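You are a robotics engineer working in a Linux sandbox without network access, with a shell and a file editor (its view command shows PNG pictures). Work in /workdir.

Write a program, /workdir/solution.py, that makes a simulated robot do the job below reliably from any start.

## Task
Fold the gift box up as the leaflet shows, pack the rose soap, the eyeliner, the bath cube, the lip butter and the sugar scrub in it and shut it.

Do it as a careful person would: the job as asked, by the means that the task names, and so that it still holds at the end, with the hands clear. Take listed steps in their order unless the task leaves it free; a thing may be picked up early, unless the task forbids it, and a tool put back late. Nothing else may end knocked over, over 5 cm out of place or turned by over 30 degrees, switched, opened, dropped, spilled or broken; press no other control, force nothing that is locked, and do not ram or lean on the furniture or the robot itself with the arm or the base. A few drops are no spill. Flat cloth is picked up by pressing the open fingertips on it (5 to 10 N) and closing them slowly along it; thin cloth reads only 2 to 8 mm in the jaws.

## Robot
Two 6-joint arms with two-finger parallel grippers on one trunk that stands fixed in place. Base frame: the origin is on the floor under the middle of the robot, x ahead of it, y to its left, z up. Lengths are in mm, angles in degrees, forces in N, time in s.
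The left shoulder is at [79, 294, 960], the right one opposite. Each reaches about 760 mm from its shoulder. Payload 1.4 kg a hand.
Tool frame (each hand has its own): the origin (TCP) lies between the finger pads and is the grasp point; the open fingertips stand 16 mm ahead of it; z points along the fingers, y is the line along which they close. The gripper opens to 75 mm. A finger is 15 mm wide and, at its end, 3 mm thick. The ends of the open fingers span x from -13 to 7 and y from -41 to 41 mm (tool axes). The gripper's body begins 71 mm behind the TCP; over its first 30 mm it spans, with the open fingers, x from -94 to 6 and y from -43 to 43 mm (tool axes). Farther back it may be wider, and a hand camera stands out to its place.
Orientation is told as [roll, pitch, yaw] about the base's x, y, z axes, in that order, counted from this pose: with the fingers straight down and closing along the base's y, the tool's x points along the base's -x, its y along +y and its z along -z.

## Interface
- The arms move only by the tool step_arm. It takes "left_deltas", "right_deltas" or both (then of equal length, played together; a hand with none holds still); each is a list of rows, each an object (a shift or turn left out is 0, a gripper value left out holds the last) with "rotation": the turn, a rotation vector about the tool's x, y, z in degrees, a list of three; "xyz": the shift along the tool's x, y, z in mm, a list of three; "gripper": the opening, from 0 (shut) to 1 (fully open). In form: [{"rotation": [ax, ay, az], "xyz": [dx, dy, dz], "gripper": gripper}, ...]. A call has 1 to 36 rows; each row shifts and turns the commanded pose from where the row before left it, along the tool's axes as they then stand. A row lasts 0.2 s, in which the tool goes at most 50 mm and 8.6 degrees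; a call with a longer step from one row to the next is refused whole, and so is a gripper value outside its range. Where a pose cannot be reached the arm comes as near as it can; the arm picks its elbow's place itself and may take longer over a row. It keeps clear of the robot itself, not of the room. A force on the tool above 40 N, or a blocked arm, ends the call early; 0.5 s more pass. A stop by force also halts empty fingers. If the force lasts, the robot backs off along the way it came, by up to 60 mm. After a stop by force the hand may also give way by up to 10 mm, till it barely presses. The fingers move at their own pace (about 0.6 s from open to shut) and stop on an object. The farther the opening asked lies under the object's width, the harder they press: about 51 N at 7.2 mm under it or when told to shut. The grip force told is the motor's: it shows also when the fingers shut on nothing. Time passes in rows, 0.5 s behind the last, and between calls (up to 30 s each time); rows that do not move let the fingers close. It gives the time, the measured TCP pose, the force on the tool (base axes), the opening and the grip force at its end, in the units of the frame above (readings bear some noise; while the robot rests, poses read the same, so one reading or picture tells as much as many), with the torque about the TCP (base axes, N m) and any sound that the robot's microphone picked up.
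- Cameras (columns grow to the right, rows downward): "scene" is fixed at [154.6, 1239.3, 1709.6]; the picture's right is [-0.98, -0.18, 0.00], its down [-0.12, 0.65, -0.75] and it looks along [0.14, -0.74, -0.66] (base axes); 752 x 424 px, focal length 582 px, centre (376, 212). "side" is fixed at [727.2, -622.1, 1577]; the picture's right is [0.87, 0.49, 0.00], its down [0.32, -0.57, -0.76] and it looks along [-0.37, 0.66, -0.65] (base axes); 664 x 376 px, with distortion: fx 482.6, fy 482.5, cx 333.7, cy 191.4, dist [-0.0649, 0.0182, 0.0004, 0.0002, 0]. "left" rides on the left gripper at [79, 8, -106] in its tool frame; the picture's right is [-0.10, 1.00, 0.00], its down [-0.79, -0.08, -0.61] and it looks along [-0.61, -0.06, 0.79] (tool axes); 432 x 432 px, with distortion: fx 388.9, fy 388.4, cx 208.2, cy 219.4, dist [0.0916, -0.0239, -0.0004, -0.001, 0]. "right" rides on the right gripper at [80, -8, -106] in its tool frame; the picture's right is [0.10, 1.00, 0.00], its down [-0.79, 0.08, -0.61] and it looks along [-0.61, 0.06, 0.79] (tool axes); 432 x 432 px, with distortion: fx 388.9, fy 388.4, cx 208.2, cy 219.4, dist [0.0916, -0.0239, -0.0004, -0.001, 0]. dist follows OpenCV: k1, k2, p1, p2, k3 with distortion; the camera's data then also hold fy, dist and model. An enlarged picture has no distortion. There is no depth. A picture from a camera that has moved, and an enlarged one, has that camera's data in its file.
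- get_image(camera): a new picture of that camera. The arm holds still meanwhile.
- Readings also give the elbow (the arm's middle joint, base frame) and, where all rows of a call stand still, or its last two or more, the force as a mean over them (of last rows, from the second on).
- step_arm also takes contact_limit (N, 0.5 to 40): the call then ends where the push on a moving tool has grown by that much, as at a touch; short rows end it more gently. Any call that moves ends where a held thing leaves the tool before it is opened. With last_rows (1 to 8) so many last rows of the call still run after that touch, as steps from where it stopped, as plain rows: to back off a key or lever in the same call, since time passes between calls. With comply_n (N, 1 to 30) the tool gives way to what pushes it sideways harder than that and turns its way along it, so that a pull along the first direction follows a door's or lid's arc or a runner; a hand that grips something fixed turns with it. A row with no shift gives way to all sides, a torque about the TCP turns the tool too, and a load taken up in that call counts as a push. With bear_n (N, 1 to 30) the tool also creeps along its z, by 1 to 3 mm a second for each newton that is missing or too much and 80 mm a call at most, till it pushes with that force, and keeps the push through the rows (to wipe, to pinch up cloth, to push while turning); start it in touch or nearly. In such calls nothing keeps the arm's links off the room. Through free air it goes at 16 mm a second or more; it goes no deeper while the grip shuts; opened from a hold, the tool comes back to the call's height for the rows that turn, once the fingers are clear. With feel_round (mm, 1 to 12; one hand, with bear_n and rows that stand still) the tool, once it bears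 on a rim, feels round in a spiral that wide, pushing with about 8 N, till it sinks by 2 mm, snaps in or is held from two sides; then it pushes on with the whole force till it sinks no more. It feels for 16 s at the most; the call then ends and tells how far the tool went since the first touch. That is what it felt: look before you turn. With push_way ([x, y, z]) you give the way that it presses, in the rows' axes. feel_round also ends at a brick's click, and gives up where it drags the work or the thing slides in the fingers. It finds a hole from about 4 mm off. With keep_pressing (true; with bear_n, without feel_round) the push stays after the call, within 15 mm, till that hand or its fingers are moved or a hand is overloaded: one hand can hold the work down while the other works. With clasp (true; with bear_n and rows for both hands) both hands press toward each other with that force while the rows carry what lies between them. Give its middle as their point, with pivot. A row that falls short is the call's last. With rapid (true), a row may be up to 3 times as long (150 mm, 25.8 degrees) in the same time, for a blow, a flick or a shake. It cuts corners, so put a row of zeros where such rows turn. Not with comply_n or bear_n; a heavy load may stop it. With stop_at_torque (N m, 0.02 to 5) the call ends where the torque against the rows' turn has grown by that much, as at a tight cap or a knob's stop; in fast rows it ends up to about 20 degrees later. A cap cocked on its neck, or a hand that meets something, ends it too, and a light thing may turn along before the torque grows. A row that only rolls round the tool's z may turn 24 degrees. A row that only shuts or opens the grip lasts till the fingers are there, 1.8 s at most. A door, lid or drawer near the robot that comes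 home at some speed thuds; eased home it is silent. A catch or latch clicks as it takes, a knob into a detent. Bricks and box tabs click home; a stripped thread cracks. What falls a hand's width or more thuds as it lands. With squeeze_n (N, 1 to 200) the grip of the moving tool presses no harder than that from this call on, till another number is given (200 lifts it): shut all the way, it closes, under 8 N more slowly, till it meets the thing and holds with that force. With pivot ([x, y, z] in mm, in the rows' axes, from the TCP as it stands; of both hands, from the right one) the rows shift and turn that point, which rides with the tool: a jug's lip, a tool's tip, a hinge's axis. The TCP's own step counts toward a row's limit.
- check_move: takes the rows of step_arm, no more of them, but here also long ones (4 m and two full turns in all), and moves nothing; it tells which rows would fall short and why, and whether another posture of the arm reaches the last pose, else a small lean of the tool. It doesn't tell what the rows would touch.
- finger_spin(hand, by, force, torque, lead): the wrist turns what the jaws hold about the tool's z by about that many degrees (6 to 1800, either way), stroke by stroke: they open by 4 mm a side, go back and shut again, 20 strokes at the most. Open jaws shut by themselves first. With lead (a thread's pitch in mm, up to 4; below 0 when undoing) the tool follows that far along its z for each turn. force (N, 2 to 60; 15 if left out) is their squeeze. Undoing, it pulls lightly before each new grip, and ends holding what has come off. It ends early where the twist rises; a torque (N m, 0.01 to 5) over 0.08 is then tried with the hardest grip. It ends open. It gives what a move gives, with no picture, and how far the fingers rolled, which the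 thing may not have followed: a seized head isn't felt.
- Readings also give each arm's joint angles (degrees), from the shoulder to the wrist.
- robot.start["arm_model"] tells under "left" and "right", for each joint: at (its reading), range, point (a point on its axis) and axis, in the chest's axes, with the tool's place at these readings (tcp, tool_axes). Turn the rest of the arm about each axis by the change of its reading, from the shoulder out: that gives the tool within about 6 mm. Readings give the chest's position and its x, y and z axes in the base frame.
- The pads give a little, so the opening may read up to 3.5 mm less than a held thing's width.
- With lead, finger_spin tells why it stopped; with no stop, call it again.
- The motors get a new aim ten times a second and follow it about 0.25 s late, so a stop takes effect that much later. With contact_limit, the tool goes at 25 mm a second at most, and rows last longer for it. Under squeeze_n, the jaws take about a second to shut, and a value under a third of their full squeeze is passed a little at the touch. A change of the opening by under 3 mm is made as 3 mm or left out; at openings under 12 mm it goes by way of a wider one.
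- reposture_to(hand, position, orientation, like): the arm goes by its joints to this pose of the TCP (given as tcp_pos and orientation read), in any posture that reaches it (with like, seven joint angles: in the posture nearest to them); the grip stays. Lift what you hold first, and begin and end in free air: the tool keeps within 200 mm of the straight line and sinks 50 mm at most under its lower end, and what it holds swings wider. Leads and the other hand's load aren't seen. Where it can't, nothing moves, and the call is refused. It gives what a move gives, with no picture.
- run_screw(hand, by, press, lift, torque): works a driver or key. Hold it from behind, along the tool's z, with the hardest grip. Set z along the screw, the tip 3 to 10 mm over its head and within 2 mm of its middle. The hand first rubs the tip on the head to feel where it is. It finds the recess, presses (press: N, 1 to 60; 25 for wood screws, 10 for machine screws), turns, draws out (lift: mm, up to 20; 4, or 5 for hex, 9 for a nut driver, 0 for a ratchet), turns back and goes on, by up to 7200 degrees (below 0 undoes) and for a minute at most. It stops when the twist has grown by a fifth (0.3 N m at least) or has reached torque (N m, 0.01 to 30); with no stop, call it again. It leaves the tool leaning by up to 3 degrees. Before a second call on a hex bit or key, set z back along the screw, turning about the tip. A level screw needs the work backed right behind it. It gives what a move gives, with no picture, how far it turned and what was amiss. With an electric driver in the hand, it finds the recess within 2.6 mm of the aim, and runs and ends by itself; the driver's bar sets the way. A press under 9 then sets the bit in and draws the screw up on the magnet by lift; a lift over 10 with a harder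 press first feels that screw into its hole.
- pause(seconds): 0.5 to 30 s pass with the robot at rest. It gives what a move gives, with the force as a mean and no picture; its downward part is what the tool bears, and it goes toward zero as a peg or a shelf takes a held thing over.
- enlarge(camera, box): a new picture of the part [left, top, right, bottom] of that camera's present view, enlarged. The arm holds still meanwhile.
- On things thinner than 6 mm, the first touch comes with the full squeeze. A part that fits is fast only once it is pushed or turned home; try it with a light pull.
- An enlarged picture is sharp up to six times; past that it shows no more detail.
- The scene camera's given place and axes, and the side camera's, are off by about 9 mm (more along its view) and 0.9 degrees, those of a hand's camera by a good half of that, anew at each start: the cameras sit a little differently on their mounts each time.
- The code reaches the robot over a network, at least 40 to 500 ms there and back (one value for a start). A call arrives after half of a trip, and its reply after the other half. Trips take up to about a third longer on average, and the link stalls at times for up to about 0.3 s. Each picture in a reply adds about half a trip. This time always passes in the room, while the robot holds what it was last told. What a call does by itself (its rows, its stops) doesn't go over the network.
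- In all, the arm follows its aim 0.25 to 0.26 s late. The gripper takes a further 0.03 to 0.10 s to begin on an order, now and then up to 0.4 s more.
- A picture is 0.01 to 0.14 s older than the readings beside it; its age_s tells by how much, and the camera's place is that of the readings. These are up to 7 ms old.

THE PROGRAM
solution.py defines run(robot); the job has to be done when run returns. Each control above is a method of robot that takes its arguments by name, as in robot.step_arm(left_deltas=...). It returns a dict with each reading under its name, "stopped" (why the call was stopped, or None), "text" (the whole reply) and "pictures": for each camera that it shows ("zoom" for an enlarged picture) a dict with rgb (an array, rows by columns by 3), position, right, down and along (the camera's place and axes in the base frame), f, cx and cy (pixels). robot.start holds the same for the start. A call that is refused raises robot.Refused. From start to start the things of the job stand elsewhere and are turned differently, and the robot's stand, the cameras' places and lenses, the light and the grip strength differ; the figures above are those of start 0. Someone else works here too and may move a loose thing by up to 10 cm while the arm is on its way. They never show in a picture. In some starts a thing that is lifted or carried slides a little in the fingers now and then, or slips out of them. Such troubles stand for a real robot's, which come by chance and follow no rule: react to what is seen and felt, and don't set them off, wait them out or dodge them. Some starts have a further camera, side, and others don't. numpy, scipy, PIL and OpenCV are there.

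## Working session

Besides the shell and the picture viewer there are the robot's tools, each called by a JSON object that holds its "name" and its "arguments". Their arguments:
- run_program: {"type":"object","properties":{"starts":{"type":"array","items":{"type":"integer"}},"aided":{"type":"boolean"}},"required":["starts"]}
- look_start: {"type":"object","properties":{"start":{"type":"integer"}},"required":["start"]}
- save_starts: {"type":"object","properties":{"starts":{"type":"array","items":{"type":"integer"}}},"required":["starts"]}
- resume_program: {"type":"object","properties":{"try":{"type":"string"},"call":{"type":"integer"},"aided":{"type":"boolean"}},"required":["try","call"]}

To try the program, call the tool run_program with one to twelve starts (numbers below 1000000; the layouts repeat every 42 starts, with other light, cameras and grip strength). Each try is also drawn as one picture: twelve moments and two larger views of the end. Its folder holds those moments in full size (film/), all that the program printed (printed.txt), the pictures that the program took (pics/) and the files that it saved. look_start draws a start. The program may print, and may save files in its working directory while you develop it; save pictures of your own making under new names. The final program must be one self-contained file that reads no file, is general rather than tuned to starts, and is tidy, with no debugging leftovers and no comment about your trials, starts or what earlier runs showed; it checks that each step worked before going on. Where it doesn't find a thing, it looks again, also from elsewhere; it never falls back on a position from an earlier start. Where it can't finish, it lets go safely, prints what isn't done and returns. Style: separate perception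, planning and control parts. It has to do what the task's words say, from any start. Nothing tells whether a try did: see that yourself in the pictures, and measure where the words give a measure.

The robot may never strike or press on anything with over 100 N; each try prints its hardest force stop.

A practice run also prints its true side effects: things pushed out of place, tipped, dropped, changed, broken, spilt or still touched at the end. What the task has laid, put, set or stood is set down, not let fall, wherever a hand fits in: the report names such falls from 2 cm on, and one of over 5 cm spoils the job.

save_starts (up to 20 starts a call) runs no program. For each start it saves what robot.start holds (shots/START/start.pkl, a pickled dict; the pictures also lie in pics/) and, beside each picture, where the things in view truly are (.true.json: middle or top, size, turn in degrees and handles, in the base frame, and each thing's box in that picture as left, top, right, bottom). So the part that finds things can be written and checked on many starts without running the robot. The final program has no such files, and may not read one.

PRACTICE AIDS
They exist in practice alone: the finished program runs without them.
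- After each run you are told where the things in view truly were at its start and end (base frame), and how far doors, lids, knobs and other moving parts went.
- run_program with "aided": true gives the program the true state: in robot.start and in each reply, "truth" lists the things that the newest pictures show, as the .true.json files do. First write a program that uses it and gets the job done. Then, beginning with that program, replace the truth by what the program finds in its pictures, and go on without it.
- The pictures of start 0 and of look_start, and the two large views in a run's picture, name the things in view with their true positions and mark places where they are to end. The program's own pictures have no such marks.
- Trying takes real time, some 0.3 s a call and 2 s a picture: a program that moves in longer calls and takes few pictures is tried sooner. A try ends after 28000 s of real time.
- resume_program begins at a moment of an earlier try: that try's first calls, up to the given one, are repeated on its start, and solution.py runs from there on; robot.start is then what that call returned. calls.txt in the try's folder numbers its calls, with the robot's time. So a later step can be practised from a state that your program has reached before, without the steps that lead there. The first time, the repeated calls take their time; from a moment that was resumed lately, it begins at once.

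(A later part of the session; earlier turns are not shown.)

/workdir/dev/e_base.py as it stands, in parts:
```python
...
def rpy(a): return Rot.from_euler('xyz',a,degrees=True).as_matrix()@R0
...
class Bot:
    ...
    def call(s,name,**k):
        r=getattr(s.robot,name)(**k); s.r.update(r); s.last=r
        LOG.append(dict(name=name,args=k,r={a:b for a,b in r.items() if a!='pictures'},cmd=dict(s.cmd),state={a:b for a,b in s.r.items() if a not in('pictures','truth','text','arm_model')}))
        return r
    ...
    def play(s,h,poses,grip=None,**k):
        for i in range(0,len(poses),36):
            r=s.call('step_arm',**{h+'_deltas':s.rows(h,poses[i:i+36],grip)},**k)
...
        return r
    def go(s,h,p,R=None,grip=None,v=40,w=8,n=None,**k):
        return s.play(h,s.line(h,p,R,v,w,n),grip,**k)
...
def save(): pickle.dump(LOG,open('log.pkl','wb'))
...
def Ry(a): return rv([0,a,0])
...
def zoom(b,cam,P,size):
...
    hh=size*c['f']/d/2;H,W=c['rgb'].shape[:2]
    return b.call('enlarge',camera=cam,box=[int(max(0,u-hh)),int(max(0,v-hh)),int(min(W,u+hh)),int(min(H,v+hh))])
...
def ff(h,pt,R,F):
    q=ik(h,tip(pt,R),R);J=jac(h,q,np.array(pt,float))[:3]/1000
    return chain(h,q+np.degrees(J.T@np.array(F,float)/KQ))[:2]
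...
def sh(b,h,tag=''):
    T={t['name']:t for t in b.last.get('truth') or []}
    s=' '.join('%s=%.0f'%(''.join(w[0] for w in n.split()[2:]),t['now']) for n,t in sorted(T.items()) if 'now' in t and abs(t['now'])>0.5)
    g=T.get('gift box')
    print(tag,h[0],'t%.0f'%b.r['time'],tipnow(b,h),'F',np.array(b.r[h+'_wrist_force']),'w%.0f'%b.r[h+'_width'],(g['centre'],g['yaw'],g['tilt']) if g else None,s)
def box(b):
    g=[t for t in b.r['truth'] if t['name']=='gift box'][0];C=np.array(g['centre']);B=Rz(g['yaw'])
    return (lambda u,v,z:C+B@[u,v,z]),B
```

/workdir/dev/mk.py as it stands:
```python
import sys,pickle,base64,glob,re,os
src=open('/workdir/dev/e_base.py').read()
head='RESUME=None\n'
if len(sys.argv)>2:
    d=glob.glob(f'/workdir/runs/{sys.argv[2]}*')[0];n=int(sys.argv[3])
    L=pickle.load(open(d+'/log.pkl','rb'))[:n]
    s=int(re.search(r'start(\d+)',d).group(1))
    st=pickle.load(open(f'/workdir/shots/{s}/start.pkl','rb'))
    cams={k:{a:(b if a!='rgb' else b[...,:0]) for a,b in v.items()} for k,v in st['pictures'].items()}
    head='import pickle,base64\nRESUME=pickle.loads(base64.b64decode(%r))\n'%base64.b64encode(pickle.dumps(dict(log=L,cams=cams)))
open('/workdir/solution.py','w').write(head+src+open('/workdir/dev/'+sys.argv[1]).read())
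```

```bash
cd /workdir; cat > dev/e5.py <<'E'
def run(robot):
    b=Bot(robot)
    W,B=box(b)
    R=B@Ry(-50)@rpy([0,0,-90])
    def arc(a,r=40): return W(-81.5-r*np.cos(np.radians(a)),40,r*np.sin(np.radians(a)))
    def sweep(a,c,f=2.5): b.play('left',[ff('left',arc(x),R,B@[f,0,0]) for x in np.linspace(a,c,max(2,int(abs(a-c)/10)+1))[1:]]);sh(b,'left',c)
    b.go('left',*ff('left',arc(-25),R,B@[2,0,0]),n=4);sh(b,'left')
    a0=-25
    for a in (-15,-5,5,15,25,35,50,65):
        sweep(a0,a,5);a0=a
    sweep(65,80,2);sweep(80,90,1)
    zoom(b,'scene',W(-80,0,0),300)
    sweep(90,60,0);sweep(60,30,0)
    b.call('pause',seconds=4);sh(b,'left')
    save()
E
python3 dev/mk.py e5.py 013 12
```

```text
(no output)
```

{"name": "resume_program", "arguments": {"try": "013_start38", "call": 12, "aided": true}}

```text
start 38: the program ran to its end; ended at 37 s after 15 calls; force stops 0; side effects: gift is still touched; picture: runs/015_start38/film.png
truly, at the start (base frame, mm): gift box middle [498.0, 166.0, 741.0], turned -8.0 degrees; rose soap middle [410.0, -244.0, 750.0], turned -8.0 degrees; gift box inside top [498.0, 168.0, 743.0], turned -8.0 degrees; eyeliner middle [572.0, -225.0, 749.0], turned 40.0 degrees; bath cube middle [409.0, -76.0, 750.0], turned 108.0 degrees; lip butter middle [512.0, -98.0, 749.0], turned -171.0 degrees; sugar scrub middle [686.0, -267.0, 750.0], turned 19.0 degrees; gift box left front ear middle [375.0, 70.0, 741.0], turned to -0.0 degrees (shut 90.0, open 0.0); gift box left side middle [391.0, 182.0, 741.0], turned to -0.0 degrees (shut 90.0, open 0.0); gift box front wall middle [482.0, 54.0, 741.0], turned to -0.0 degrees (shut 90.0, open 0.0); gift box wall top middle [478.0, 25.0, 741.0], turned to -0.0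 degrees (shut 90.0, open 0.0); gift box left back ear middle [407.0, 293.0, 741.0], turned to 0.0 degrees (shut 90.0, open 0.0); gift box inner wall middle [473.0, -4.0, 741.0], turned to -0.0 degrees (shut 90.0, open 0.0); gift box back wall middle [514.0, 278.0, 741.0], turned to -0.0 degrees (shut 90.0, open 0.0); gift box right front ear middle [589.0, 40.0, 741.0], turned to -0.0 degrees (shut 90.0, open 0.0); gift box right side middle [605.0, 151.0, 741.0], turned to -0.0 degrees (shut 90.0, open 0.0)
truly, at the end (base frame, mm): gift box middle [485.0, 168.0, 741.0], turned -13.0 degrees; rose soap middle [410.0, -244.0, 750.0], turned -8.0 degrees; gift box inside top [485.0, 170.0, 743.0], turned -13.0 degrees; eyeliner middle [572.0, -225.0, 749.0], turned 40.0 degrees; bath cube middle [409.0, -76.0, 750.0], turned 108.0 degrees; lip butter middle [512.0, -98.0, 749.0], turned -171.0 degrees; sugar scrub middle [686.0, -267.0, 750.0], turned 19.0 degrees; gift box front wall middle [459.0, 58.0, 742.0], turned to 0.9 degrees (shut 90.0, open 0.0); gift box left side middle [382.0, 192.0, 754.0], turned to 26.8 degrees (shut 90.0, open 0.0); gift box wall top middle [453.0, 29.0, 742.0], turned to -0.0 degrees (shut 90.0, open 0.0); gift box left back ear middle [408.0, 302.0, 753.0], turned to 0.0 degrees (shut 90.0, open 0.0); gift box inner wall middle [446.0, 0.0, 743.0], turned to -0.0 degrees (shut 90.0, open 0.0); gift box right front ear middle [565.0, 34.0, 742.0], turned to 1.3 degrees (shut 90.0, open 0.0); gift box left front ear middle [357.0, 82.0, 753.0], turned to -0.6 degrees (shut 90.0, open 0.0); gift box right side middle [590.0, 144.0, 742.0], turned to 0.0 degrees (shut 90.0, open 0.0); gift box back wall middle [510.0, 279.0, 741.0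], turned to -0.0 degrees (shut 90.0, open 0.0)
truly, parts that move: gift box left front ear turns from 90 (shut) to 0 (open) degrees: -0 at the start, -0.6 to 0.3 on the way, -0.6 at the end; gift box left side turns from 90 (shut) to 0 (open) degrees: -0 at the start, -0 to 56.8 on the way, 26.8 at the end; gift box front wall turns from 90 (shut) to 0 (open) degrees: -0 at the start, -0 to 2.4 on the way, 0.9 at the end; gift box wall top turns from 90 (shut) to 0 (open) degrees: -0 at the start, -0 to -0 on the way, -0 at the end; gift box left back ear turns from 90 (shut) to 0 (open) degrees: 0 at the start, 0 to 0 on the way, 0 at the end; gift box inner wall turns from 90 (shut) to 0 (open) degrees: -0 at the start, -0 to -0 on the way, -0 at the end; gift box back wall turns from 90 (shut) to 0 (open) degrees: -0 at the start, -2.4 to -0 on the way, -0 at the end; gift box right front ear turns from 90 (shut) to 0 (open) degrees: -0 at the start, -0 to 2.3 on the way, 1.3 at the end
STOP None ["left hand out of reach, approached as far as the arm can: row 4 (row 4: the arm would meet the robot's body; short by 1.0 mm and 4.0 degrees)"]
 l t22 [359.  221.8 721.2] F [-1.9  0.8  1.2] w0 ([474.0, 166.0, 741.0], -9.0, 0) 
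STOP None ["left hand out of reach, approached as far as the arm can: row 1 (row 1: the arm would meet the robot's body; short by 16.0 mm and 6.0 degrees)"]
-15 l t22 [359.4 222.1 722.7] F [-0.2  0.1  0.2] w0 ([474.0, 166.0, 741.0], -9.0, 0) ls=2
-5 l t23 [361.6 220.6 738.2] F [-1.1  2.  -8.1] w0 ([474.0, 166.0, 743.0], -9.0, 1) bw=-1 fw=1 ls=15 rfe=1
5 l t24 [362.5 219.8 745.7] F [ 0.4  1.9 -6.6] w0 ([474.0, 166.0, 744.0], -9.0, 2) bw=-2 fw=2 ls=21 rfe=2
15 l t25 [363.3 220.  752.5] F [-0.2  0.1 -7.3] w0 ([474.0, 166.0, 744.0], -9.0, 2) bw=-2 fw=2 ls=26 rfe=2
25 l t26 [364.9 219.9 758.6] F [-0.2  0.  -6.9] w0 ([474.0, 166.0, 745.0], -9.0, 2) bw=-2 fw=2 ls=31 rfe=2
35 l t26 [367.7 219.5 764.8] F [-2.5  0.4 -7.6] w0 ([474.0, 166.0, 745.0], -9.0, 2) bw=-2 fw=2 ls=38 rfe=2
50 l t27 [373.9 219.6 771.3] F [-1.7  0.4 -7. ] w0 ([475.0, 166.0, 745.0], -9.0, 2) bw=-2 fw=2 ls=46 rfe=2
65 l t28 [380.6 220.4 776.3] F [-2.   1.3 -5.6] w0 ([478.0, 168.0, 745.0], -11.0, 2) bw=-2 fw=2 lfe=-1 ls=52 rfe=2
80 l t29 [386.  222.9 776. ] F [-3.4  1.6 -2. ] w0 ([481.0, 169.0, 743.0], -12.0, 1) bw=-1 fw=1 lfe=-1 ls=55 rfe=1
90 l t30 [391.4 223.8 775.6] F [-4.1  3.8 -2.9] w0 ([485.0, 168.0, 742.0], -13.0, 0) bw=-1 fw=1 lfe=-1 ls=57 rfe=1
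60 l t31 [382.7 217.8 781. ] F [-0.6 -0.5  2.4] w0 ([485.0, 168.0, 741.0], -13.0, 0) fw=1 lfe=-1 ls=27 rfe=1
30 l t32 [369.4 219.3 767. ] F [ 0.7 -0.7  2.1] w0 ([485.0, 168.0, 741.0], -13.0, 0) fw=1 lfe=-1 ls=27 rfe=1
 l t37 [369.4 219.3 766.9] F [0.4 0.5 1.8] w0 ([485.0, 168.0, 741.0], -13.0, 0) fw=1 lfe=-1 ls=27 rfe=1
```

```bash
cd /workdir; d=$(ls -d runs/* | tail -1); ls $d/pics | tail -3
```

```text
017_zoom.png
030_zoom.json
030_zoom.png
```

```bash
cd /workdir && ls -la . dev tmp runs | head -120
```

```text
.:
total 132
drwxr-xr-x  8 agent agent  4096 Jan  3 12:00 .
drwxr-xr-x 22 root  root   4096 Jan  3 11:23 ..
drwxr-xr-x  2 agent agent  4096 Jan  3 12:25 dev
drwxr-xr-x  2 agent agent  4096 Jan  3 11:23 pics
drwxr-xr-x 14 agent agent  4096 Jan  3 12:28 runs
drwxr-xr-x 48 agent agent  4096 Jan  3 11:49 shots
-rw-r--r--  1 agent agent 95632 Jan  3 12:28 solution.py
drwxr-xr-x  3 agent agent  4096 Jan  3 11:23 start0
drwxr-xr-x  2 agent agent  4096 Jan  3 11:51 tmp

dev:
total 40
drwxr-xr-x 2 agent agent 4096 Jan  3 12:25 .
drwxr-xr-x 8 agent agent 4096 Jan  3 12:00 ..
-rw-r--r-- 1 agent agent  657 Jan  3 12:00 e1.py
-rw-r--r-- 1 agent agent 1089 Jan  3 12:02 e2.py
-rw-r--r-- 1 agent agent  714 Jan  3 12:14 e3.py
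-rw-r--r-- 1 agent agent 1309 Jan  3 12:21 e4.py
-rw-r--r-- 1 agent agent  613 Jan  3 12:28 e5.py
-rw-r--r-- 1 agent agent 6319 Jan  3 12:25 e_base.py
-rw-r--r-- 1 agent agent  671 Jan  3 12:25 mk.py

runs:
total 56
drwxr-xr-x 14 agent agent 4096 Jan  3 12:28 .
drwxr-xr-x  8 agent agent 4096 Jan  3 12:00 ..
drwxr-xr-x  4 agent agent 4096 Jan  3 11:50 004_start3
drwxr-xr-x  4 agent agent 4096 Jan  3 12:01 005_start9
drwxr-xr-x  4 agent agent 4096 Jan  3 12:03 006_start2
drwxr-xr-x  4 agent agent 4096 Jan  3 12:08 007_start9
drwxr-xr-x  4 agent agent 4096 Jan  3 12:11 008_start9
drwxr-xr-x  4 agent agent 4096 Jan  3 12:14 009_start9
drwxr-xr-x  4 agent agent 4096 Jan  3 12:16 010_start9
drwxr-xr-x  4 agent agent 4096 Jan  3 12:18 011_start9
drwxr-xr-x  4 agent agent 4096 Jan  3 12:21 012_start38
drwxr-xr-x  4 agent agent 4096 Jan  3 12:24 013_start38
drwxr-xr-x  4 agent agent 4096 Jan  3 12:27 014_start38
drwxr-xr-x  4 agent agent 4096 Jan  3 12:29 015_start38

tmp:
total 7960
drwxr-xr-x 2 agent agent    4096 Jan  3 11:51 .
drwxr-xr-x 8 agent agent    4096 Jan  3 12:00 ..
-rw-r--r-- 1 agent agent 3662813 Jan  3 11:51 lay0.png
-rw-r--r-- 1 agent agent 3759148 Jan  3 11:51 lay1.png
-rw-r--r-- 1 agent agent  708122 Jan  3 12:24 m.png
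-rw-r--r-- 1 agent agent     700 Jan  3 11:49 mont.py
-rw-r--r-- 1 agent agent    1115 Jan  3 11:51 util.py
```

```bash
cd /workdir && cat dev/e_base.py && cat dev/mk.py && cat tmp/util.py && cat dev/e5.py
```

```text
import numpy as np, cv2, pickle, time
from scipy.spatial.transform import Rotation as Rot
np.set_printoptions(precision=1,suppress=True,linewidth=200)
R0=np.diag([-1.,1.,-1.])
def rpy(a): return Rot.from_euler('xyz',a,degrees=True).as_matrix()@R0
def torpy(R): return Rot.from_matrix(R@R0).as_euler('xyz',degrees=True)
def rv(v): return Rot.from_rotvec(np.radians(v)).as_matrix()
def logr(R): return np.degrees(Rot.from_matrix(R).as_rotvec())
LOG=[]
class Bot:
    def __init__(s,robot):
        s.robot=robot; s.r=dict(robot.start); s.cmd={}
        s.last=s.r
        if RESUME:
            LOG.extend(RESUME['log']);s.cams=RESUME['cams'];s.cmd=dict(LOG[-1]['cmd']);s.r={**LOG[-1]['state'],**s.r}
        else:
            s.cams=robot.start['pictures']
            for h in ('left','right'): s.sync(h)
    def pose(s,h): return np.array(s.r[h+'_tcp_pos'],float),rpy(s.r[h+'_orientation'])
    def sync(s,h): s.cmd[h]=s.pose(h)
    def call(s,name,**k):
        r=getattr(s.robot,name)(**k); s.r.update(r); s.last=r
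        LOG.append(dict(name=name,args=k,r={a:b for a,b in r.items() if a!='pictures'},cmd=dict(s.cmd),state={a:b for a,b in s.r.items() if a not in('pictures','truth','text','arm_model')}))
        return r
    def rows(s,h,poses,grip=None):
        p,R=s.cmd[h];out=[]
        for q,Q in poses:
            row={'xyz':[float(x) for x in R.T@(q-p)],'rotation':[float(x) for x in logr(R.T@Q)]}
            if grip is not None: row['gripper']=grip
            out.append(row);p,R=q,Q
        s.cmd[h]=(p,R);return out
    def line(s,h,p,R=None,v=40,w=8,n=None):
        p0,Q=s.cmd[h];p=np.array(p,float);R=Q if R is None else R
        d=logr(Q.T@R)
        n=n or max(1,int(np.ceil(max(np.linalg.norm(p-p0)/v,np.linalg.norm(d)/w))))
        return [(p0+(p-p0)*(i+1)/n,Q@rv(d*(i+1)/n)) for i in range(n)]
    def play(s,h,poses,grip=None,**k):
        for i in range(0,len(poses),36):
            r=s.call('step_arm',**{h+'_deltas':s.rows(h,poses[i:i+36],grip)},**k)
            if r['stopped'] or 'out of reach' in r['text']: print('STOP',str(r['stopped'])[:70],[x for x in r['text'].split('\n') if 'reach' in x]);s.sync(h);LOG[-1]['cmd']=dict(s.cmd);break
        return r
    def go(s,h,p,R=None,grip=None,v=40,w=8,n=None,**k):
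        return s.play(h,s.line(h,p,R,v,w,n),grip,**k)
    def show(s,h,tag=''):
        p,R=s.pose(h);c,C=s.cmd[h]
        print(tag,h,'t',s.r['time'],'p',p,'err',p-c,logr(R@C.T),'F',np.array(s.r[h+'_wrist_force']),'w',s.r[h+'_width'],s.last.get('stopped'))
def save(): pickle.dump(LOG,open('log.pkl','wb'))
def Rx(a): return rv([a,0,0])
def Ry(a): return rv([0,a,0])
def Rz(a): return rv([0,0,a])
RZ=np.array([[0,0,1.],[0,1,0],[-1,0,0]])
LO=np.array([-148,-88,2,-88,2,-118.]);HI=np.array([173,118,175,88,178,118.])
L1=264.;L2=np.hypot(245,60);A2=np.degrees(np.arctan2(60,245))
def ik(h,p,R):
    sg=1 if h=='left' else -1
    W=np.asarray(p,float)-166.3*R[:,2]-44*R[:,0]-[60,300*sg,960]
    yaw=np.degrees(np.arctan2(W[1],W[0]))
    M=Rz(-yaw)@R@RZ.T
    b=np.degrees(np.arcsin(np.clip(M[1,0],-1,1)));a=np.degrees(np.arctan2(-M[2,0],M[0,0]))
    c=np.degrees(np.arctan2(-M[1,2],M[1,1]))
    x=np.hypot(W[0],W[1])-20-74*np.cos(np.radians(a));z=W[2]+74*np.sin(np.radians(a))
    d=np.hypot(x,z)
    if d>L1+L2-0.01 or d<20: return None
    q2=np.degrees(np.arctan2(x,z)-np.arccos((L1**2+d*d-L2**2)/(2*L1*d)))
    el=np.degrees(np.arccos((L1**2+L2**2-d*d)/(2*L1*L2)))
    q3=180-el+A2
    q4=a-q2-(q3-90)
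    return np.array([-sg*yaw,q2,q3,q4,90+sg*b,-sg*c])
def margin(h,p,R):
    q=ik(h,p,R)
    return -99 if q is None else min((q-LO).min(),(HI-q).min(),q[2]-A2-8)
def frame(z,y=None,x=None):
    z=np.array(z,float);z/=np.linalg.norm(z)
    if y is not None:
        x=np.cross(y,z)
    else: x=np.array(x,float)-z*(z@np.array(x,float))
    x/=np.linalg.norm(x)
    return np.stack([x,np.cross(z,x),z],1)
def proj(c,P):
    P=np.asarray(P,float)-c['position']
    z=P@c['along'];x=P@c['right']/z;y=P@c['down']/z
    if 'dist' in c:
        k1,k2,p1,p2,k3=c['dist'];r2=x*x+y*y
        g=1+k1*r2+k2*r2**2+k3*r2**3
        x,y=x*g+2*p1*x*y+p2*(r2+2*x*x),y*g+p1*(r2+2*y*y)+2*p2*x*y
    return np.stack([c['f']*x+c['cx'],c.get('fy',c['f'])*y+c['cy']],-1)
def zoom(b,cam,P,size):
    c=b.cams[cam];u,v=proj(c,P);d=(np.array(P)-c['position'])@c['along']
    hh=size*c['f']/d/2;H,W=c['rgb'].shape[:2]
    return b.call('enlarge',camera=cam,box=[int(max(0,u-hh)),int(max(0,v-hh)),int(min(W,u+hh)),int(min(H,v+hh))])
def tr(b,tag=''):
    T={t['name']:t for t in b.last.get('truth') or []}
    s=' '.join('%s=%.0f'%(''.join(w[0] for w in n.split()[2:]),t['now']) for n,t in sorted(T.items()) if 'now' in t)
    g=T.get('gift box')
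    print('   ',tag,'T',(g['centre'],g['yaw'],g['tilt']) if g else None,s)
    return T
JP=np.array([[60,0,-40.9],[80,0,0],[80,0,264.],[325,0,324],[399,0,363.5],[434.3,0,324]])
JA=np.array([[0,0,-1.],[0,1,0],[0,1,0],[0,1,0],[0,0,1],[-1,0,0]])
Q0=np.array([0,0,90,0,90,0.])
def chain(h,q):
    sg=1 if h=='left' else -1
    R=np.eye(3);t=np.array([0,300.*sg,960]);P=[];A=[];Fr=[]
    for i in range(6):
        a=JA[i]*(sg if i in(0,4,5) else 1)
        P.append(t+R@JP[i]);A.append(R@a)
        r=rv(a*(q[i]-Q0[i]));t=t+R@(JP[i]-r@JP[i]);R=R@r;Fr.append((t,R))
    return t+R@[565.3,0,280],R@RZ,np.array(P),np.array(A),Fr
def jac(h,q,pt=None):
    p,R,P,A,_=chain(h,q)
    if pt is not None: p=pt
    return np.vstack([np.cross(A,p-P).T,A.T])
def jq(s,h): return np.delete(np.array(s[h+'_joint angles'],float),2)
KQ=np.array([300,350,300,20,10,13.])
def tip(p,R): return np.array(p,float)-16*R[:,2]
def ff(h,pt,R,F):
    q=ik(h,tip(pt,R),R);J=jac(h,q,np.array(pt,float))[:3]/1000
    return chain(h,q+np.degrees(J.T@np.array(F,float)/KQ))[:2]
def tipnow(b,h):
    p,R=b.pose(h);return p+16*R[:,2]
def sh(b,h,tag=''):
    T={t['name']:t for t in b.last.get('truth') or []}
    s=' '.join('%s=%.0f'%(''.join(w[0] for w in n.split()[2:]),t['now']) for n,t in sorted(T.items()) if 'now' in t and abs(t['now'])>0.5)
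    g=T.get('gift box')
    print(tag,h[0],'t%.0f'%b.r['time'],tipnow(b,h),'F',np.array(b.r[h+'_wrist_force']),'w%.0f'%b.r[h+'_width'],(g['centre'],g['yaw'],g['tilt']) if g else None,s)
def box(b):
    g=[t for t in b.r['truth'] if t['name']=='gift box'][0];C=np.array(g['centre']);B=Rz(g['yaw'])
    return (lambda u,v,z:C+B@[u,v,z]),B
import sys,pickle,base64,glob,re,os
src=open('/workdir/dev/e_base.py').read()
head='RESUME=None\n'
if len(sys.argv)>2:
    d=glob.glob(f'/workdir/runs/{sys.argv[2]}*')[0];n=int(sys.argv[3])
    L=pickle.load(open(d+'/log.pkl','rb'))[:n]
    s=int(re.search(r'start(\d+)',d).group(1))
    st=pickle.load(open(f'/workdir/shots/{s}/start.pkl','rb'))
    cams={k:{a:(b if a!='rgb' else b[...,:0]) for a,b in v.items()} for k,v in st['pictures'].items()}
    head='import pickle,base64\nRESUME=pickle.loads(base64.b64decode(%r))\n'%base64.b64encode(pickle.dumps(dict(log=L,cams=cams)))
open('/workdir/solution.py','w').write(head+src+open('/workdir/dev/'+sys.argv[1]).read())
import json,pickle,glob,numpy as np,cv2
from PIL import Image
def load_pic(png):
    c=json.load(open(png[:-4]+'.json'))
    c={k:(np.array(v) if isinstance(v,list) else v) for k,v in c.items()}
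    c['rgb']=np.array(Image.open(png).convert('RGB'))
    return c
def proj(c,P):
    P=np.asarray(P,float)-c['position']
    z=P@c['along'];x=P@c['right']/z;y=P@c['down']/z
    if 'dist' in c:
        k1,k2,p1,p2,k3=c['dist'];r2=x*x+y*y
        g=1+k1*r2+k2*r2**2+k3*r2**3
        x,y=x*g+2*p1*x*y+p2*(r2+2*x*x),y*g+p1*(r2+2*y*y)+2*p2*x*y
    return np.stack([c['f']*x+c['cx'],c.get('fy',c['f'])*y+c['cy']],-1)
def truth(s):
    T={}
    for f in glob.glob(f'/workdir/shots/{s}/pics/*.true.json'):
        for t in json.load(open(f))['things']: T[t['name']]=t
    return T
def start(s): return pickle.load(open(f'/workdir/shots/{s}/start.pkl','rb'))
def rect(c,x0,x1,y0,y1,res,z=740):
    xs=np.arange(x1,x0,-res);ys=np.arange(y1,y0,-res)
    X,Y=np.meshgrid(xs,ys,indexing='ij')
    uv=proj(c,np.stack([X,Y,np.full_like(X,z)],-1)).astype(np.float32)
    return cv2.remap(c['rgb'],uv[...,0],uv[...,1],cv2.INTER_LINEAR)
def run(robot):
    b=Bot(robot)
    W,B=box(b)
    R=B@Ry(-50)@rpy([0,0,-90])
    def arc(a,r=40): return W(-81.5-r*np.cos(np.radians(a)),40,r*np.sin(np.radians(a)))
    def sweep(a,c,f=2.5): b.play('left',[ff('left',arc(x),R,B@[f,0,0]) for x in np.linspace(a,c,max(2,int(abs(a-c)/10)+1))[1:]]);sh(b,'left',c)
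    b.go('left',*ff('left',arc(-25),R,B@[2,0,0]),n=4);sh(b,'left')
    a0=-25
    for a in (-15,-5,5,15,25,35,50,65):
        sweep(a0,a,5);a0=a
    sweep(65,80,2);sweep(80,90,1)
    zoom(b,'scene',W(-80,0,0),300)
    sweep(90,60,0);sweep(60,30,0)
    b.call('pause',seconds=4);sh(b,'left')
    save()
```

View /workdir/start0/pics/000_scene.png

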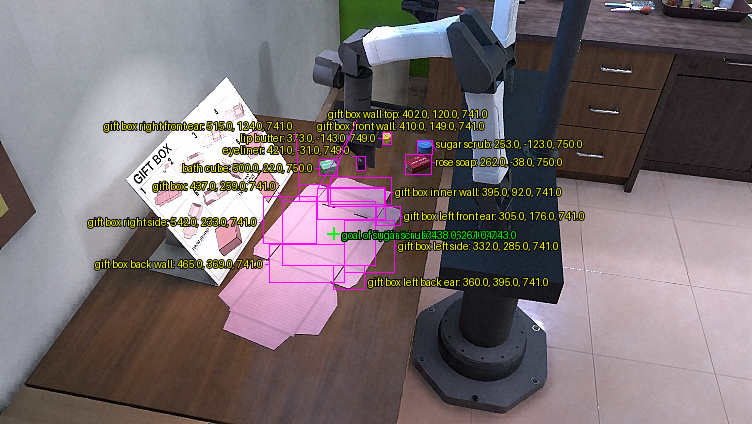

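```bash
cd /workdir && cat dev/e2.py dev/e3.py; for r in 008 009 010 011; do echo == $r; cat runs/${r}*/printed.txt | cut -c1-200; done
```

```text
def run(robot):
    b=Bot(robot)
    c=robot.start['pictures']['scene']
    b.go('right',[250,-520,1000],rpy([0,0,0]))
    b.go('left',[150,560,1020],rpy([0,0,50]))
    C=np.array([458,144,742.]);R=Rz(-8)
    for u,v,s in ((0,70,420),(-80,-130,150),(80,-130,150),(80,110,150),(-80,110,150),(80,280,170),(-80,280,170)):
        zoom(b,'scene',C+R@[u,v,0],s)
    p=np.array([470,100,880.]);v=p-c['position'];v/=np.linalg.norm(v)
    e1=np.cross(v,[0,0,1]);e1/=np.linalg.norm(e1);e2=np.cross(v,e1)
    b.go('left',[400,200,950],rpy([0,0,0]))
    for k in ('y','x'):
        best=max(((margin('left',p,R),i,R) for i,R in enumerate(frame(np.cos(a)*e1+np.sin(a)*e2,**{k:s*v}) for a in np.radians(np.arange(0,360,10)) for s in (1,-1)) if R[2,2]<-0.3),key=lambda t:t[0])
        print(best)
        R=best[2]
        b.go('left',p,R,grip=1);b.show('left')
        zoom(b,'scene',p-110*R[:,2],330)
        zoom(b,'scene',p-25*R[:,2],130)
        if k=='x':
            b.go('left',p,R,grip=0,n=5)
            zoom(b,'scene',p-25*R[:,2],130)
            b.call('get_image',camera='left')
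    save()
def run(robot):
    b=Bot(robot)
    RH=Rx(33)@rpy([0,0,30])
    b.go('left',[260,250,950],rpy([0,0,-90]),grip=0)
    b.go('right',tip([490,50,800],RH),RH,grip=0)
    b.go('right',tip([490,50,746],RH))
    b.go('right',*ff('right',[490,50,741.5],RH,[-2,0,-25]),n=5);sh(b,'right')
    R=Ry(-15)@rpy([0,0,-90])
    b.go('left',tip([326,100,800],R),R)
    b.go('left',tip([326,100,750],R));sh(b,'left')
    b.go('left',*ff('left',[326,100,741],R,[0,0,-4]),n=4);sh(b,'left')
    z=tipnow(b,'left')[2]
    for F in ([4,0,-4],[7,0,-3],[8,0,-2],[8,0,-1],[8,0,0],[8,0,1],[8,0,2],[8,0,3],[8,0,5],[8,0,7]):
        b.go('left',*ff('left',[331,100,z],R,F),n=1);sh(b,'left',F)
    b.call('get_image',camera='left')
    save()
== 008
STOP None ["right hand out of reach, approached as far as the arm can: row 11 (row 11: the arm can't take that pose from this posture; short by 26.0 mm and 2.0 degrees)"]
STOP None ["right hand out of reach, approached as far as the arm can: row 2 (row 2: the arm can't take that pose from this posture; short by 34.0 mm and 0.0 degrees)"]
 r t8 [479.4  64.5 764.9] F [0.  0.  0.6] w0 ([464.0, 82.0, 741.0], 0.0, 0) 
 l t11 [324.2  89.9 750.8] F [-0.1  1.   1.8] w0 ([464.0, 82.0, 741.0], 0.0, 0) 
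 l t12 [321.3  89.9 741.1] F [-0.5 -0.2  8. ] w0 ([464.0, 82.0, 741.0], 0.0, 0) 
[3, 0, -1] l t13 [339.3  89.6 743.9] F [-0.2 -1.7  1.8] w0 ([469.0, 82.0, 742.0], 1.0, 0) 
[6, 0, -1] l t14 [351.1  88.3 746.6] F [ 1.8 -1.3 -1.7] w0 ([471.0, 82.0, 742.0], 1.0, 0) 
[8, 0, 0] l t16 [358.7  89.2 750.4] F [ 0.5 -1.3 -0.9] w0 ([471.0, 82.0, 742.0], 1.0, 0) 
3 l t17 [381.4  89.4 751.9] F [-1.9  1.6  0.3] w0 ([471.0, 82.0, 742.0], 1.0, 0) 
6 l t18 [380.9  89.3 753.4] F [-0.1  0.6 -0.2] w0 ([471.0, 82.0, 742.0], 1.0, 0) 
10 l t19 [381.7  89.2 756.7] F [-0.5 -1.  -1.8] w0 ([471.0, 82.0, 742.0], 1.0, 0) 
20 l t21 [373.9  89.7 758.2] F [-1.7  0.8 -0.5] w0 ([471.0, 82.0, 742.0], 1.0, 0) 
40 l t22 [380.9  90.4 770.5] F [ 0.2 -0.4 -2.2] w0 ([471.0, 82.0, 742.0], 1.0, 0) 
60 l t23 [393.7  89.9 781.8] F [-1.5  1.3 -0.3] w0 ([471.0, 82.0, 742.0], 1.0, 0) 
STOP None ['left hand out of reach, approached as far as the arm can: row 2 (row 2: the arm would meet the other arm; short by 5.0 mm and 0.0 degrees)']
80 l t24 [395.7  89.8 782.7] F [-2.5  0.6  0.4] w0 ([471.0, 82.0, 742.0], 1.0, 0) 
STOP None ['left hand out of reach, approached as far as the arm can: row 1 (row 1: the arm would meet the other arm; short by 7.0 mm and 0.0 degrees)']
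90 l t25 [395.7  89.8 782.7] F [-1.9  1.1  0.3] w0 ([471.0, 82.0, 742.0], 1.0, 0) 
released l t26 [309.6  89.  790.7] F [ 2.2 -1.9 -1. ] w0 ([471.0, 82.0, 742.0], 1.0, 0) 
 l t28 [309.5  89.  790.5] F [ 1.1 -1.5 -0.5] w0 ([471.0, 82.0, 742.0], 1.0, 0) 
 l t31 [309.5  89.  790.5] F [ 1.  -0.9 -0.9] w0 ([471.0, 82.0, 742.0], 1.0, 0) 
== 009
 r t9 [468.4  23.9 741.4] F [-1.6 -9.2 20.2] w0 ([464.0, 83.0, 741.0], 0.0, 0) 
 l t12 [324.8 130.4 750.9] F [-0.4 -0.3  0.9] w0 ([464.0, 84.0, 741.0], 0.0, 0) 
 l t13 [320.9 129.1 740.3] F [-2.8  0.5  8.4] w0 ([464.0, 84.0, 741.0], 0.0, 0) 
[2, 0, -3] l t14 [323.4 130.2 740.6] F [-6.  -1.7  8. ] w0 ([464.0, 84.0, 741.0], 0.0, 0) 
[4, 0, -2] l t15 [335.1 130.9 741.3] F [-3.4  0.7  1.4] w0 ([465.0, 85.0, 741.0], -1.0, 0) 
[6, 0, -1] l t16 [343.  132.2 743.9] F [-1.5 -0.5  0.6] w0 ([468.0, 87.0, 741.0], -3.0, 0) 
3 l t18 [365.2 128.6 750.4] F [-1.7  0.9  0.5] w0 ([468.0, 87.0, 741.0], -3.0, 0) 
6 l t19 [365.2 128.5 751.9] F [ 1.3  0.3 -1.5] w0 ([468.0, 87.0, 741.0], -3.0, 0) 
10 l t20 [365.2 128.2 755.9] F [ 1.3  0.4 -0.8] w0 ([468.0, 87.0, 741.0], -3.0, 0) 
20 l t21 [357.9 129.8 757.5] F [ 0.3  0.8 -0.1] w0 ([468.0, 87.0, 741.0], -3.0, 0) 
40 l t23 [364.7 130.9 769.2] F [-0.3  0.5  0.1] w0 ([468.0, 87.0, 741.0], -3.0, 0) 
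60 l t24 [377.4 129.8 780.4] F [-0.8  0.  -1.1] w0 ([468.0, 87.0, 741.0], -3.0, 0) 
80 l t25 [392.4 129.5 786.5] F [-1.3  0.1 -0.2] w0 ([468.0, 87.0, 741.0], -3.0, 0) 
90 l t26 [399.7 130.  787.1] F [-2.7  0.3  0.8] w0 ([468.0, 87.0, 741.0], -3.0, 0) 
released l t27 [309.9 129.3 789.6] F [ 3.  -1.5 -0.6] w0 ([468.0, 87.0, 741.0], -3.0, 0) 
 l t30 [309.7 129.3 789.5] F [ 1.3 -1.4 -1.5] w0 ([468.0, 87.0, 741.0], -3.0, 0) 
 l t32 [309.7 129.3 789.5] F [ 0.6 -1.1 -0.5] w0 ([468.0, 87.0, 741.0], -3.0, 0) 
== 010
 r t8 [486.3  44.8 735.5] F [-2.5 -1.8 26.6] w0 ([464.0, 82.0, 741.0], 0.0, 0) 
 l t11 [326.  100.3 751. ] F [-1.7  1.1  1.1] w0 ([464.0, 82.0, 741.0], 0.0, 0) 
 l t13 [322.4  99.6 740.8] F [-2.3  0.7  7.6] w0 ([464.0, 82.0, 741.0], 0.0, 0) 
[4, 0, -4] l t13 [334.   99.9 741.9] F [-0.8 -1.2  0.9] w0 ([464.0, 82.0, 741.0], 0.0, 0) 
[7, 0, -3] l t14 [335.5 102.7 742.9] F [-4.7  0.  -1.5] w0 ([464.0, 82.0, 741.0], 0.0, 0) 
[8, 0, -2] l t15 [335.8 102.8 743.1] F [-4.4 -1.4 -2.1] w0 ([464.0, 82.0, 741.0], 0.0, 0) 
[8, 0, -1] l t16 [353.3  99.5 750.5] F [ 0.6 -0.8 -0.9] w0 ([464.0, 82.0, 741.0], 0.0, 0) 
[8, 0, 0] l t16 [357.5  98.5 752.1] F [-0.8  1.2  0.8] w0 ([464.0, 82.0, 741.0], 0.0, 0) 
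[8, 0, 1] l t17 [358.4  98.4 752.9] F [ 0.2 -0.3  1. ] w0 ([464.0, 82.0, 741.0], 0.0, 0) 
[8, 0, 2] l t18 [359.6  99.2 754. ] F [ 1.  -0.6 -1.2] w0 ([464.0, 82.0, 741.0], 0.0, 0) 
[8, 0, 3] l t19 [360.6  99.8 755.2] F [ 0.3 -0.7 -0.9] w0 ([464.0, 82.0, 741.0], 0.0, 0) 
[8, 0, 5] l t20 [363.1 101.1 756.8] F [ 0.1 -0.7 -2.2] w0 ([464.0, 82.0, 741.0], 0.0, 0) 
[8, 0, 7] l t20 [365.6 100.7 759.5] F [-0.2  0.1  1.3] w0 ([464.0, 82.0, 741.0], 0.0, 0) 
== 011
 r t8 [499.8  49.3 741.7] F [-4.8 -2.4 10.5] w0 ([464.0, 82.0, 741.0], 0.0, 0) 
 r t11 [423.5  53.7 742.3] F [5.  0.1 9.2] w0 ([403.0, 92.0, 741.0], -7.0, 0) 
 r t12 [426.9  49.5 738. ] F [-3.1 -2.  26.5] w0 ([403.0, 92.0, 741.0], -7.0, 0) 
12.367891223428472
STOP None ["left hand out of reach, approached as far as the arm can: row 6 (row 6: the arm would meet the robot's body; short by 23.0 mm and 5.0 degrees)"]
STOP None ["left hand out of reach, approached as far as the arm can: row 1 (row 1: the arm would meet the robot's body; short by 35.0 mm and 0.0 degrees)"]
 l t14 [238.8 178.5 816.1] F [ 0.2 -0.4  1. ] w0 ([403.0, 92.0, 741.0], -7.0, 0) 
STOP None ["left hand out of reach, approached as far as the arm can: row 1 (row 1: the arm would meet the robot's body; short by 10.0 mm and 0.0 degrees)"]
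 l t15 [238.8 178.5 816.1] F [-0.5 -0.8  1. ] w0 ([403.0, 92.0, 741.0], -7.0, 0) 
STOP None ["left hand out of reach, approached as far as the arm can: row 1 (row 1: the arm would meet the robot's body; short by 5.0 mm and 0.0 degrees)"]
-10 l t16 [238.8 178.5 816.1] F [ 0.4 -0.8  1. ] w0 ([403.0, 92.0, 741.0], -7.0, 0) 
STOP None ["left hand out of reach, approached as far as the arm can: row 1 (row 1: the arm would meet the robot's body; short by 5.0 mm and 0.0 degrees)"]
0 l t17 [238.8 178.5 816.1] F [-0.2  0.3  0.7] w0 ([403.0, 92.0, 741.0], -7.0, 0) 
STOP None ["left hand out of reach, approached as far as the arm can: row 1 (row 1: the arm would meet the robot's body; short by 5.0 mm and 0.0 degrees)"]
10 l t18 [238.8 178.5 816.1] F [-0.4  0.2  0.4] w0 ([403.0, 92.0, 741.0], -7.0, 0) 
STOP None ["left hand out of reach, approached as far as the arm can: row 1 (row 1: the arm would meet the robot's body; short by 5.0 mm and 0.0 degrees)"]
20 l t18 [238.8 178.5 816.1] F [-0.1 -0.4  0.3] w0 ([403.0, 92.0, 741.0], -7.0, 0) 
STOP None ["left hand out of reach, approached as far as the arm can: row 1 (row 1: the arm would meet the robot's body; short by 5.0 mm and 0.0 degrees)"]
40 l t19 [238.8 178.5 816.1] F [-0.8  0.3  1.5] w0 ([403.0, 92.0, 741.0], -7.0, 0) 
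STOP None ["left hand out of reach, approached as far as the arm can: row 1 (row 1: the arm would meet the robot's body; short by 9.0 mm and 0.0 degrees)"]
rel l t20 [238.8 178.5 816.1] F [-1.1 -0.4  0.5] w0 ([403.0, 92.0, 741.0], -7.0, 0) 
STOP None ["left hand out of reach, approached as far as the arm can: row 1 (row 1: the arm would meet the robot's body; short by 7.0 mm and 0.0 degrees)"]
40 l t21 [238.8 178.5 816.1] F [0.5 0.4 0.4] w0 ([403.0, 92.0, 741.0], -7.0, 0) 
STOP None ["left hand out of reach, approached as far as the arm can: row 1 (row 1: the arm would meet the robot's body; short by 7.0 mm and 0.0 degrees)"]
60 l t22 [238.8 178.5 816.1] F [-0.1  0.4  0.4] w0 ([403.0, 92.0, 741.0], -7.0, 0) 
STOP None ["left hand out of reach, approached as far as the arm can: row 2 (row 2: the arm would meet the robot's body; short by 7.0 mm and 0.0 degrees)"]
90 l t22 [245.1 178.1 813.9] F [-1.   0.4  0.6] w0 ([403.0, 92.0, 741.0], -7.0, 0) 
Traceback (most recent call last):
  File "solution.py", line 145, in run
    b.play('left',[(tip(arc(a),R),R) for a in(70,50,30,10)]);sh(b,'left','rel')
    ~~~~~~^^^^^^^^^^^^^^^^^^^^^^^^^^^^^^^^^^^^^^^^^^^^^^^^^^
  File "solution.py", line 34, in play
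    r=s.call('step_arm',**{h+'_deltas':s.rows(h,poses[i:i+36],grip)},**k)
  File "solution.py", line 17, in call
    r=getattr(s.robot,name)(**k); s.r.update(r); s.last=r
Refused: row 1 steps farther than a row can; nothing moved
```

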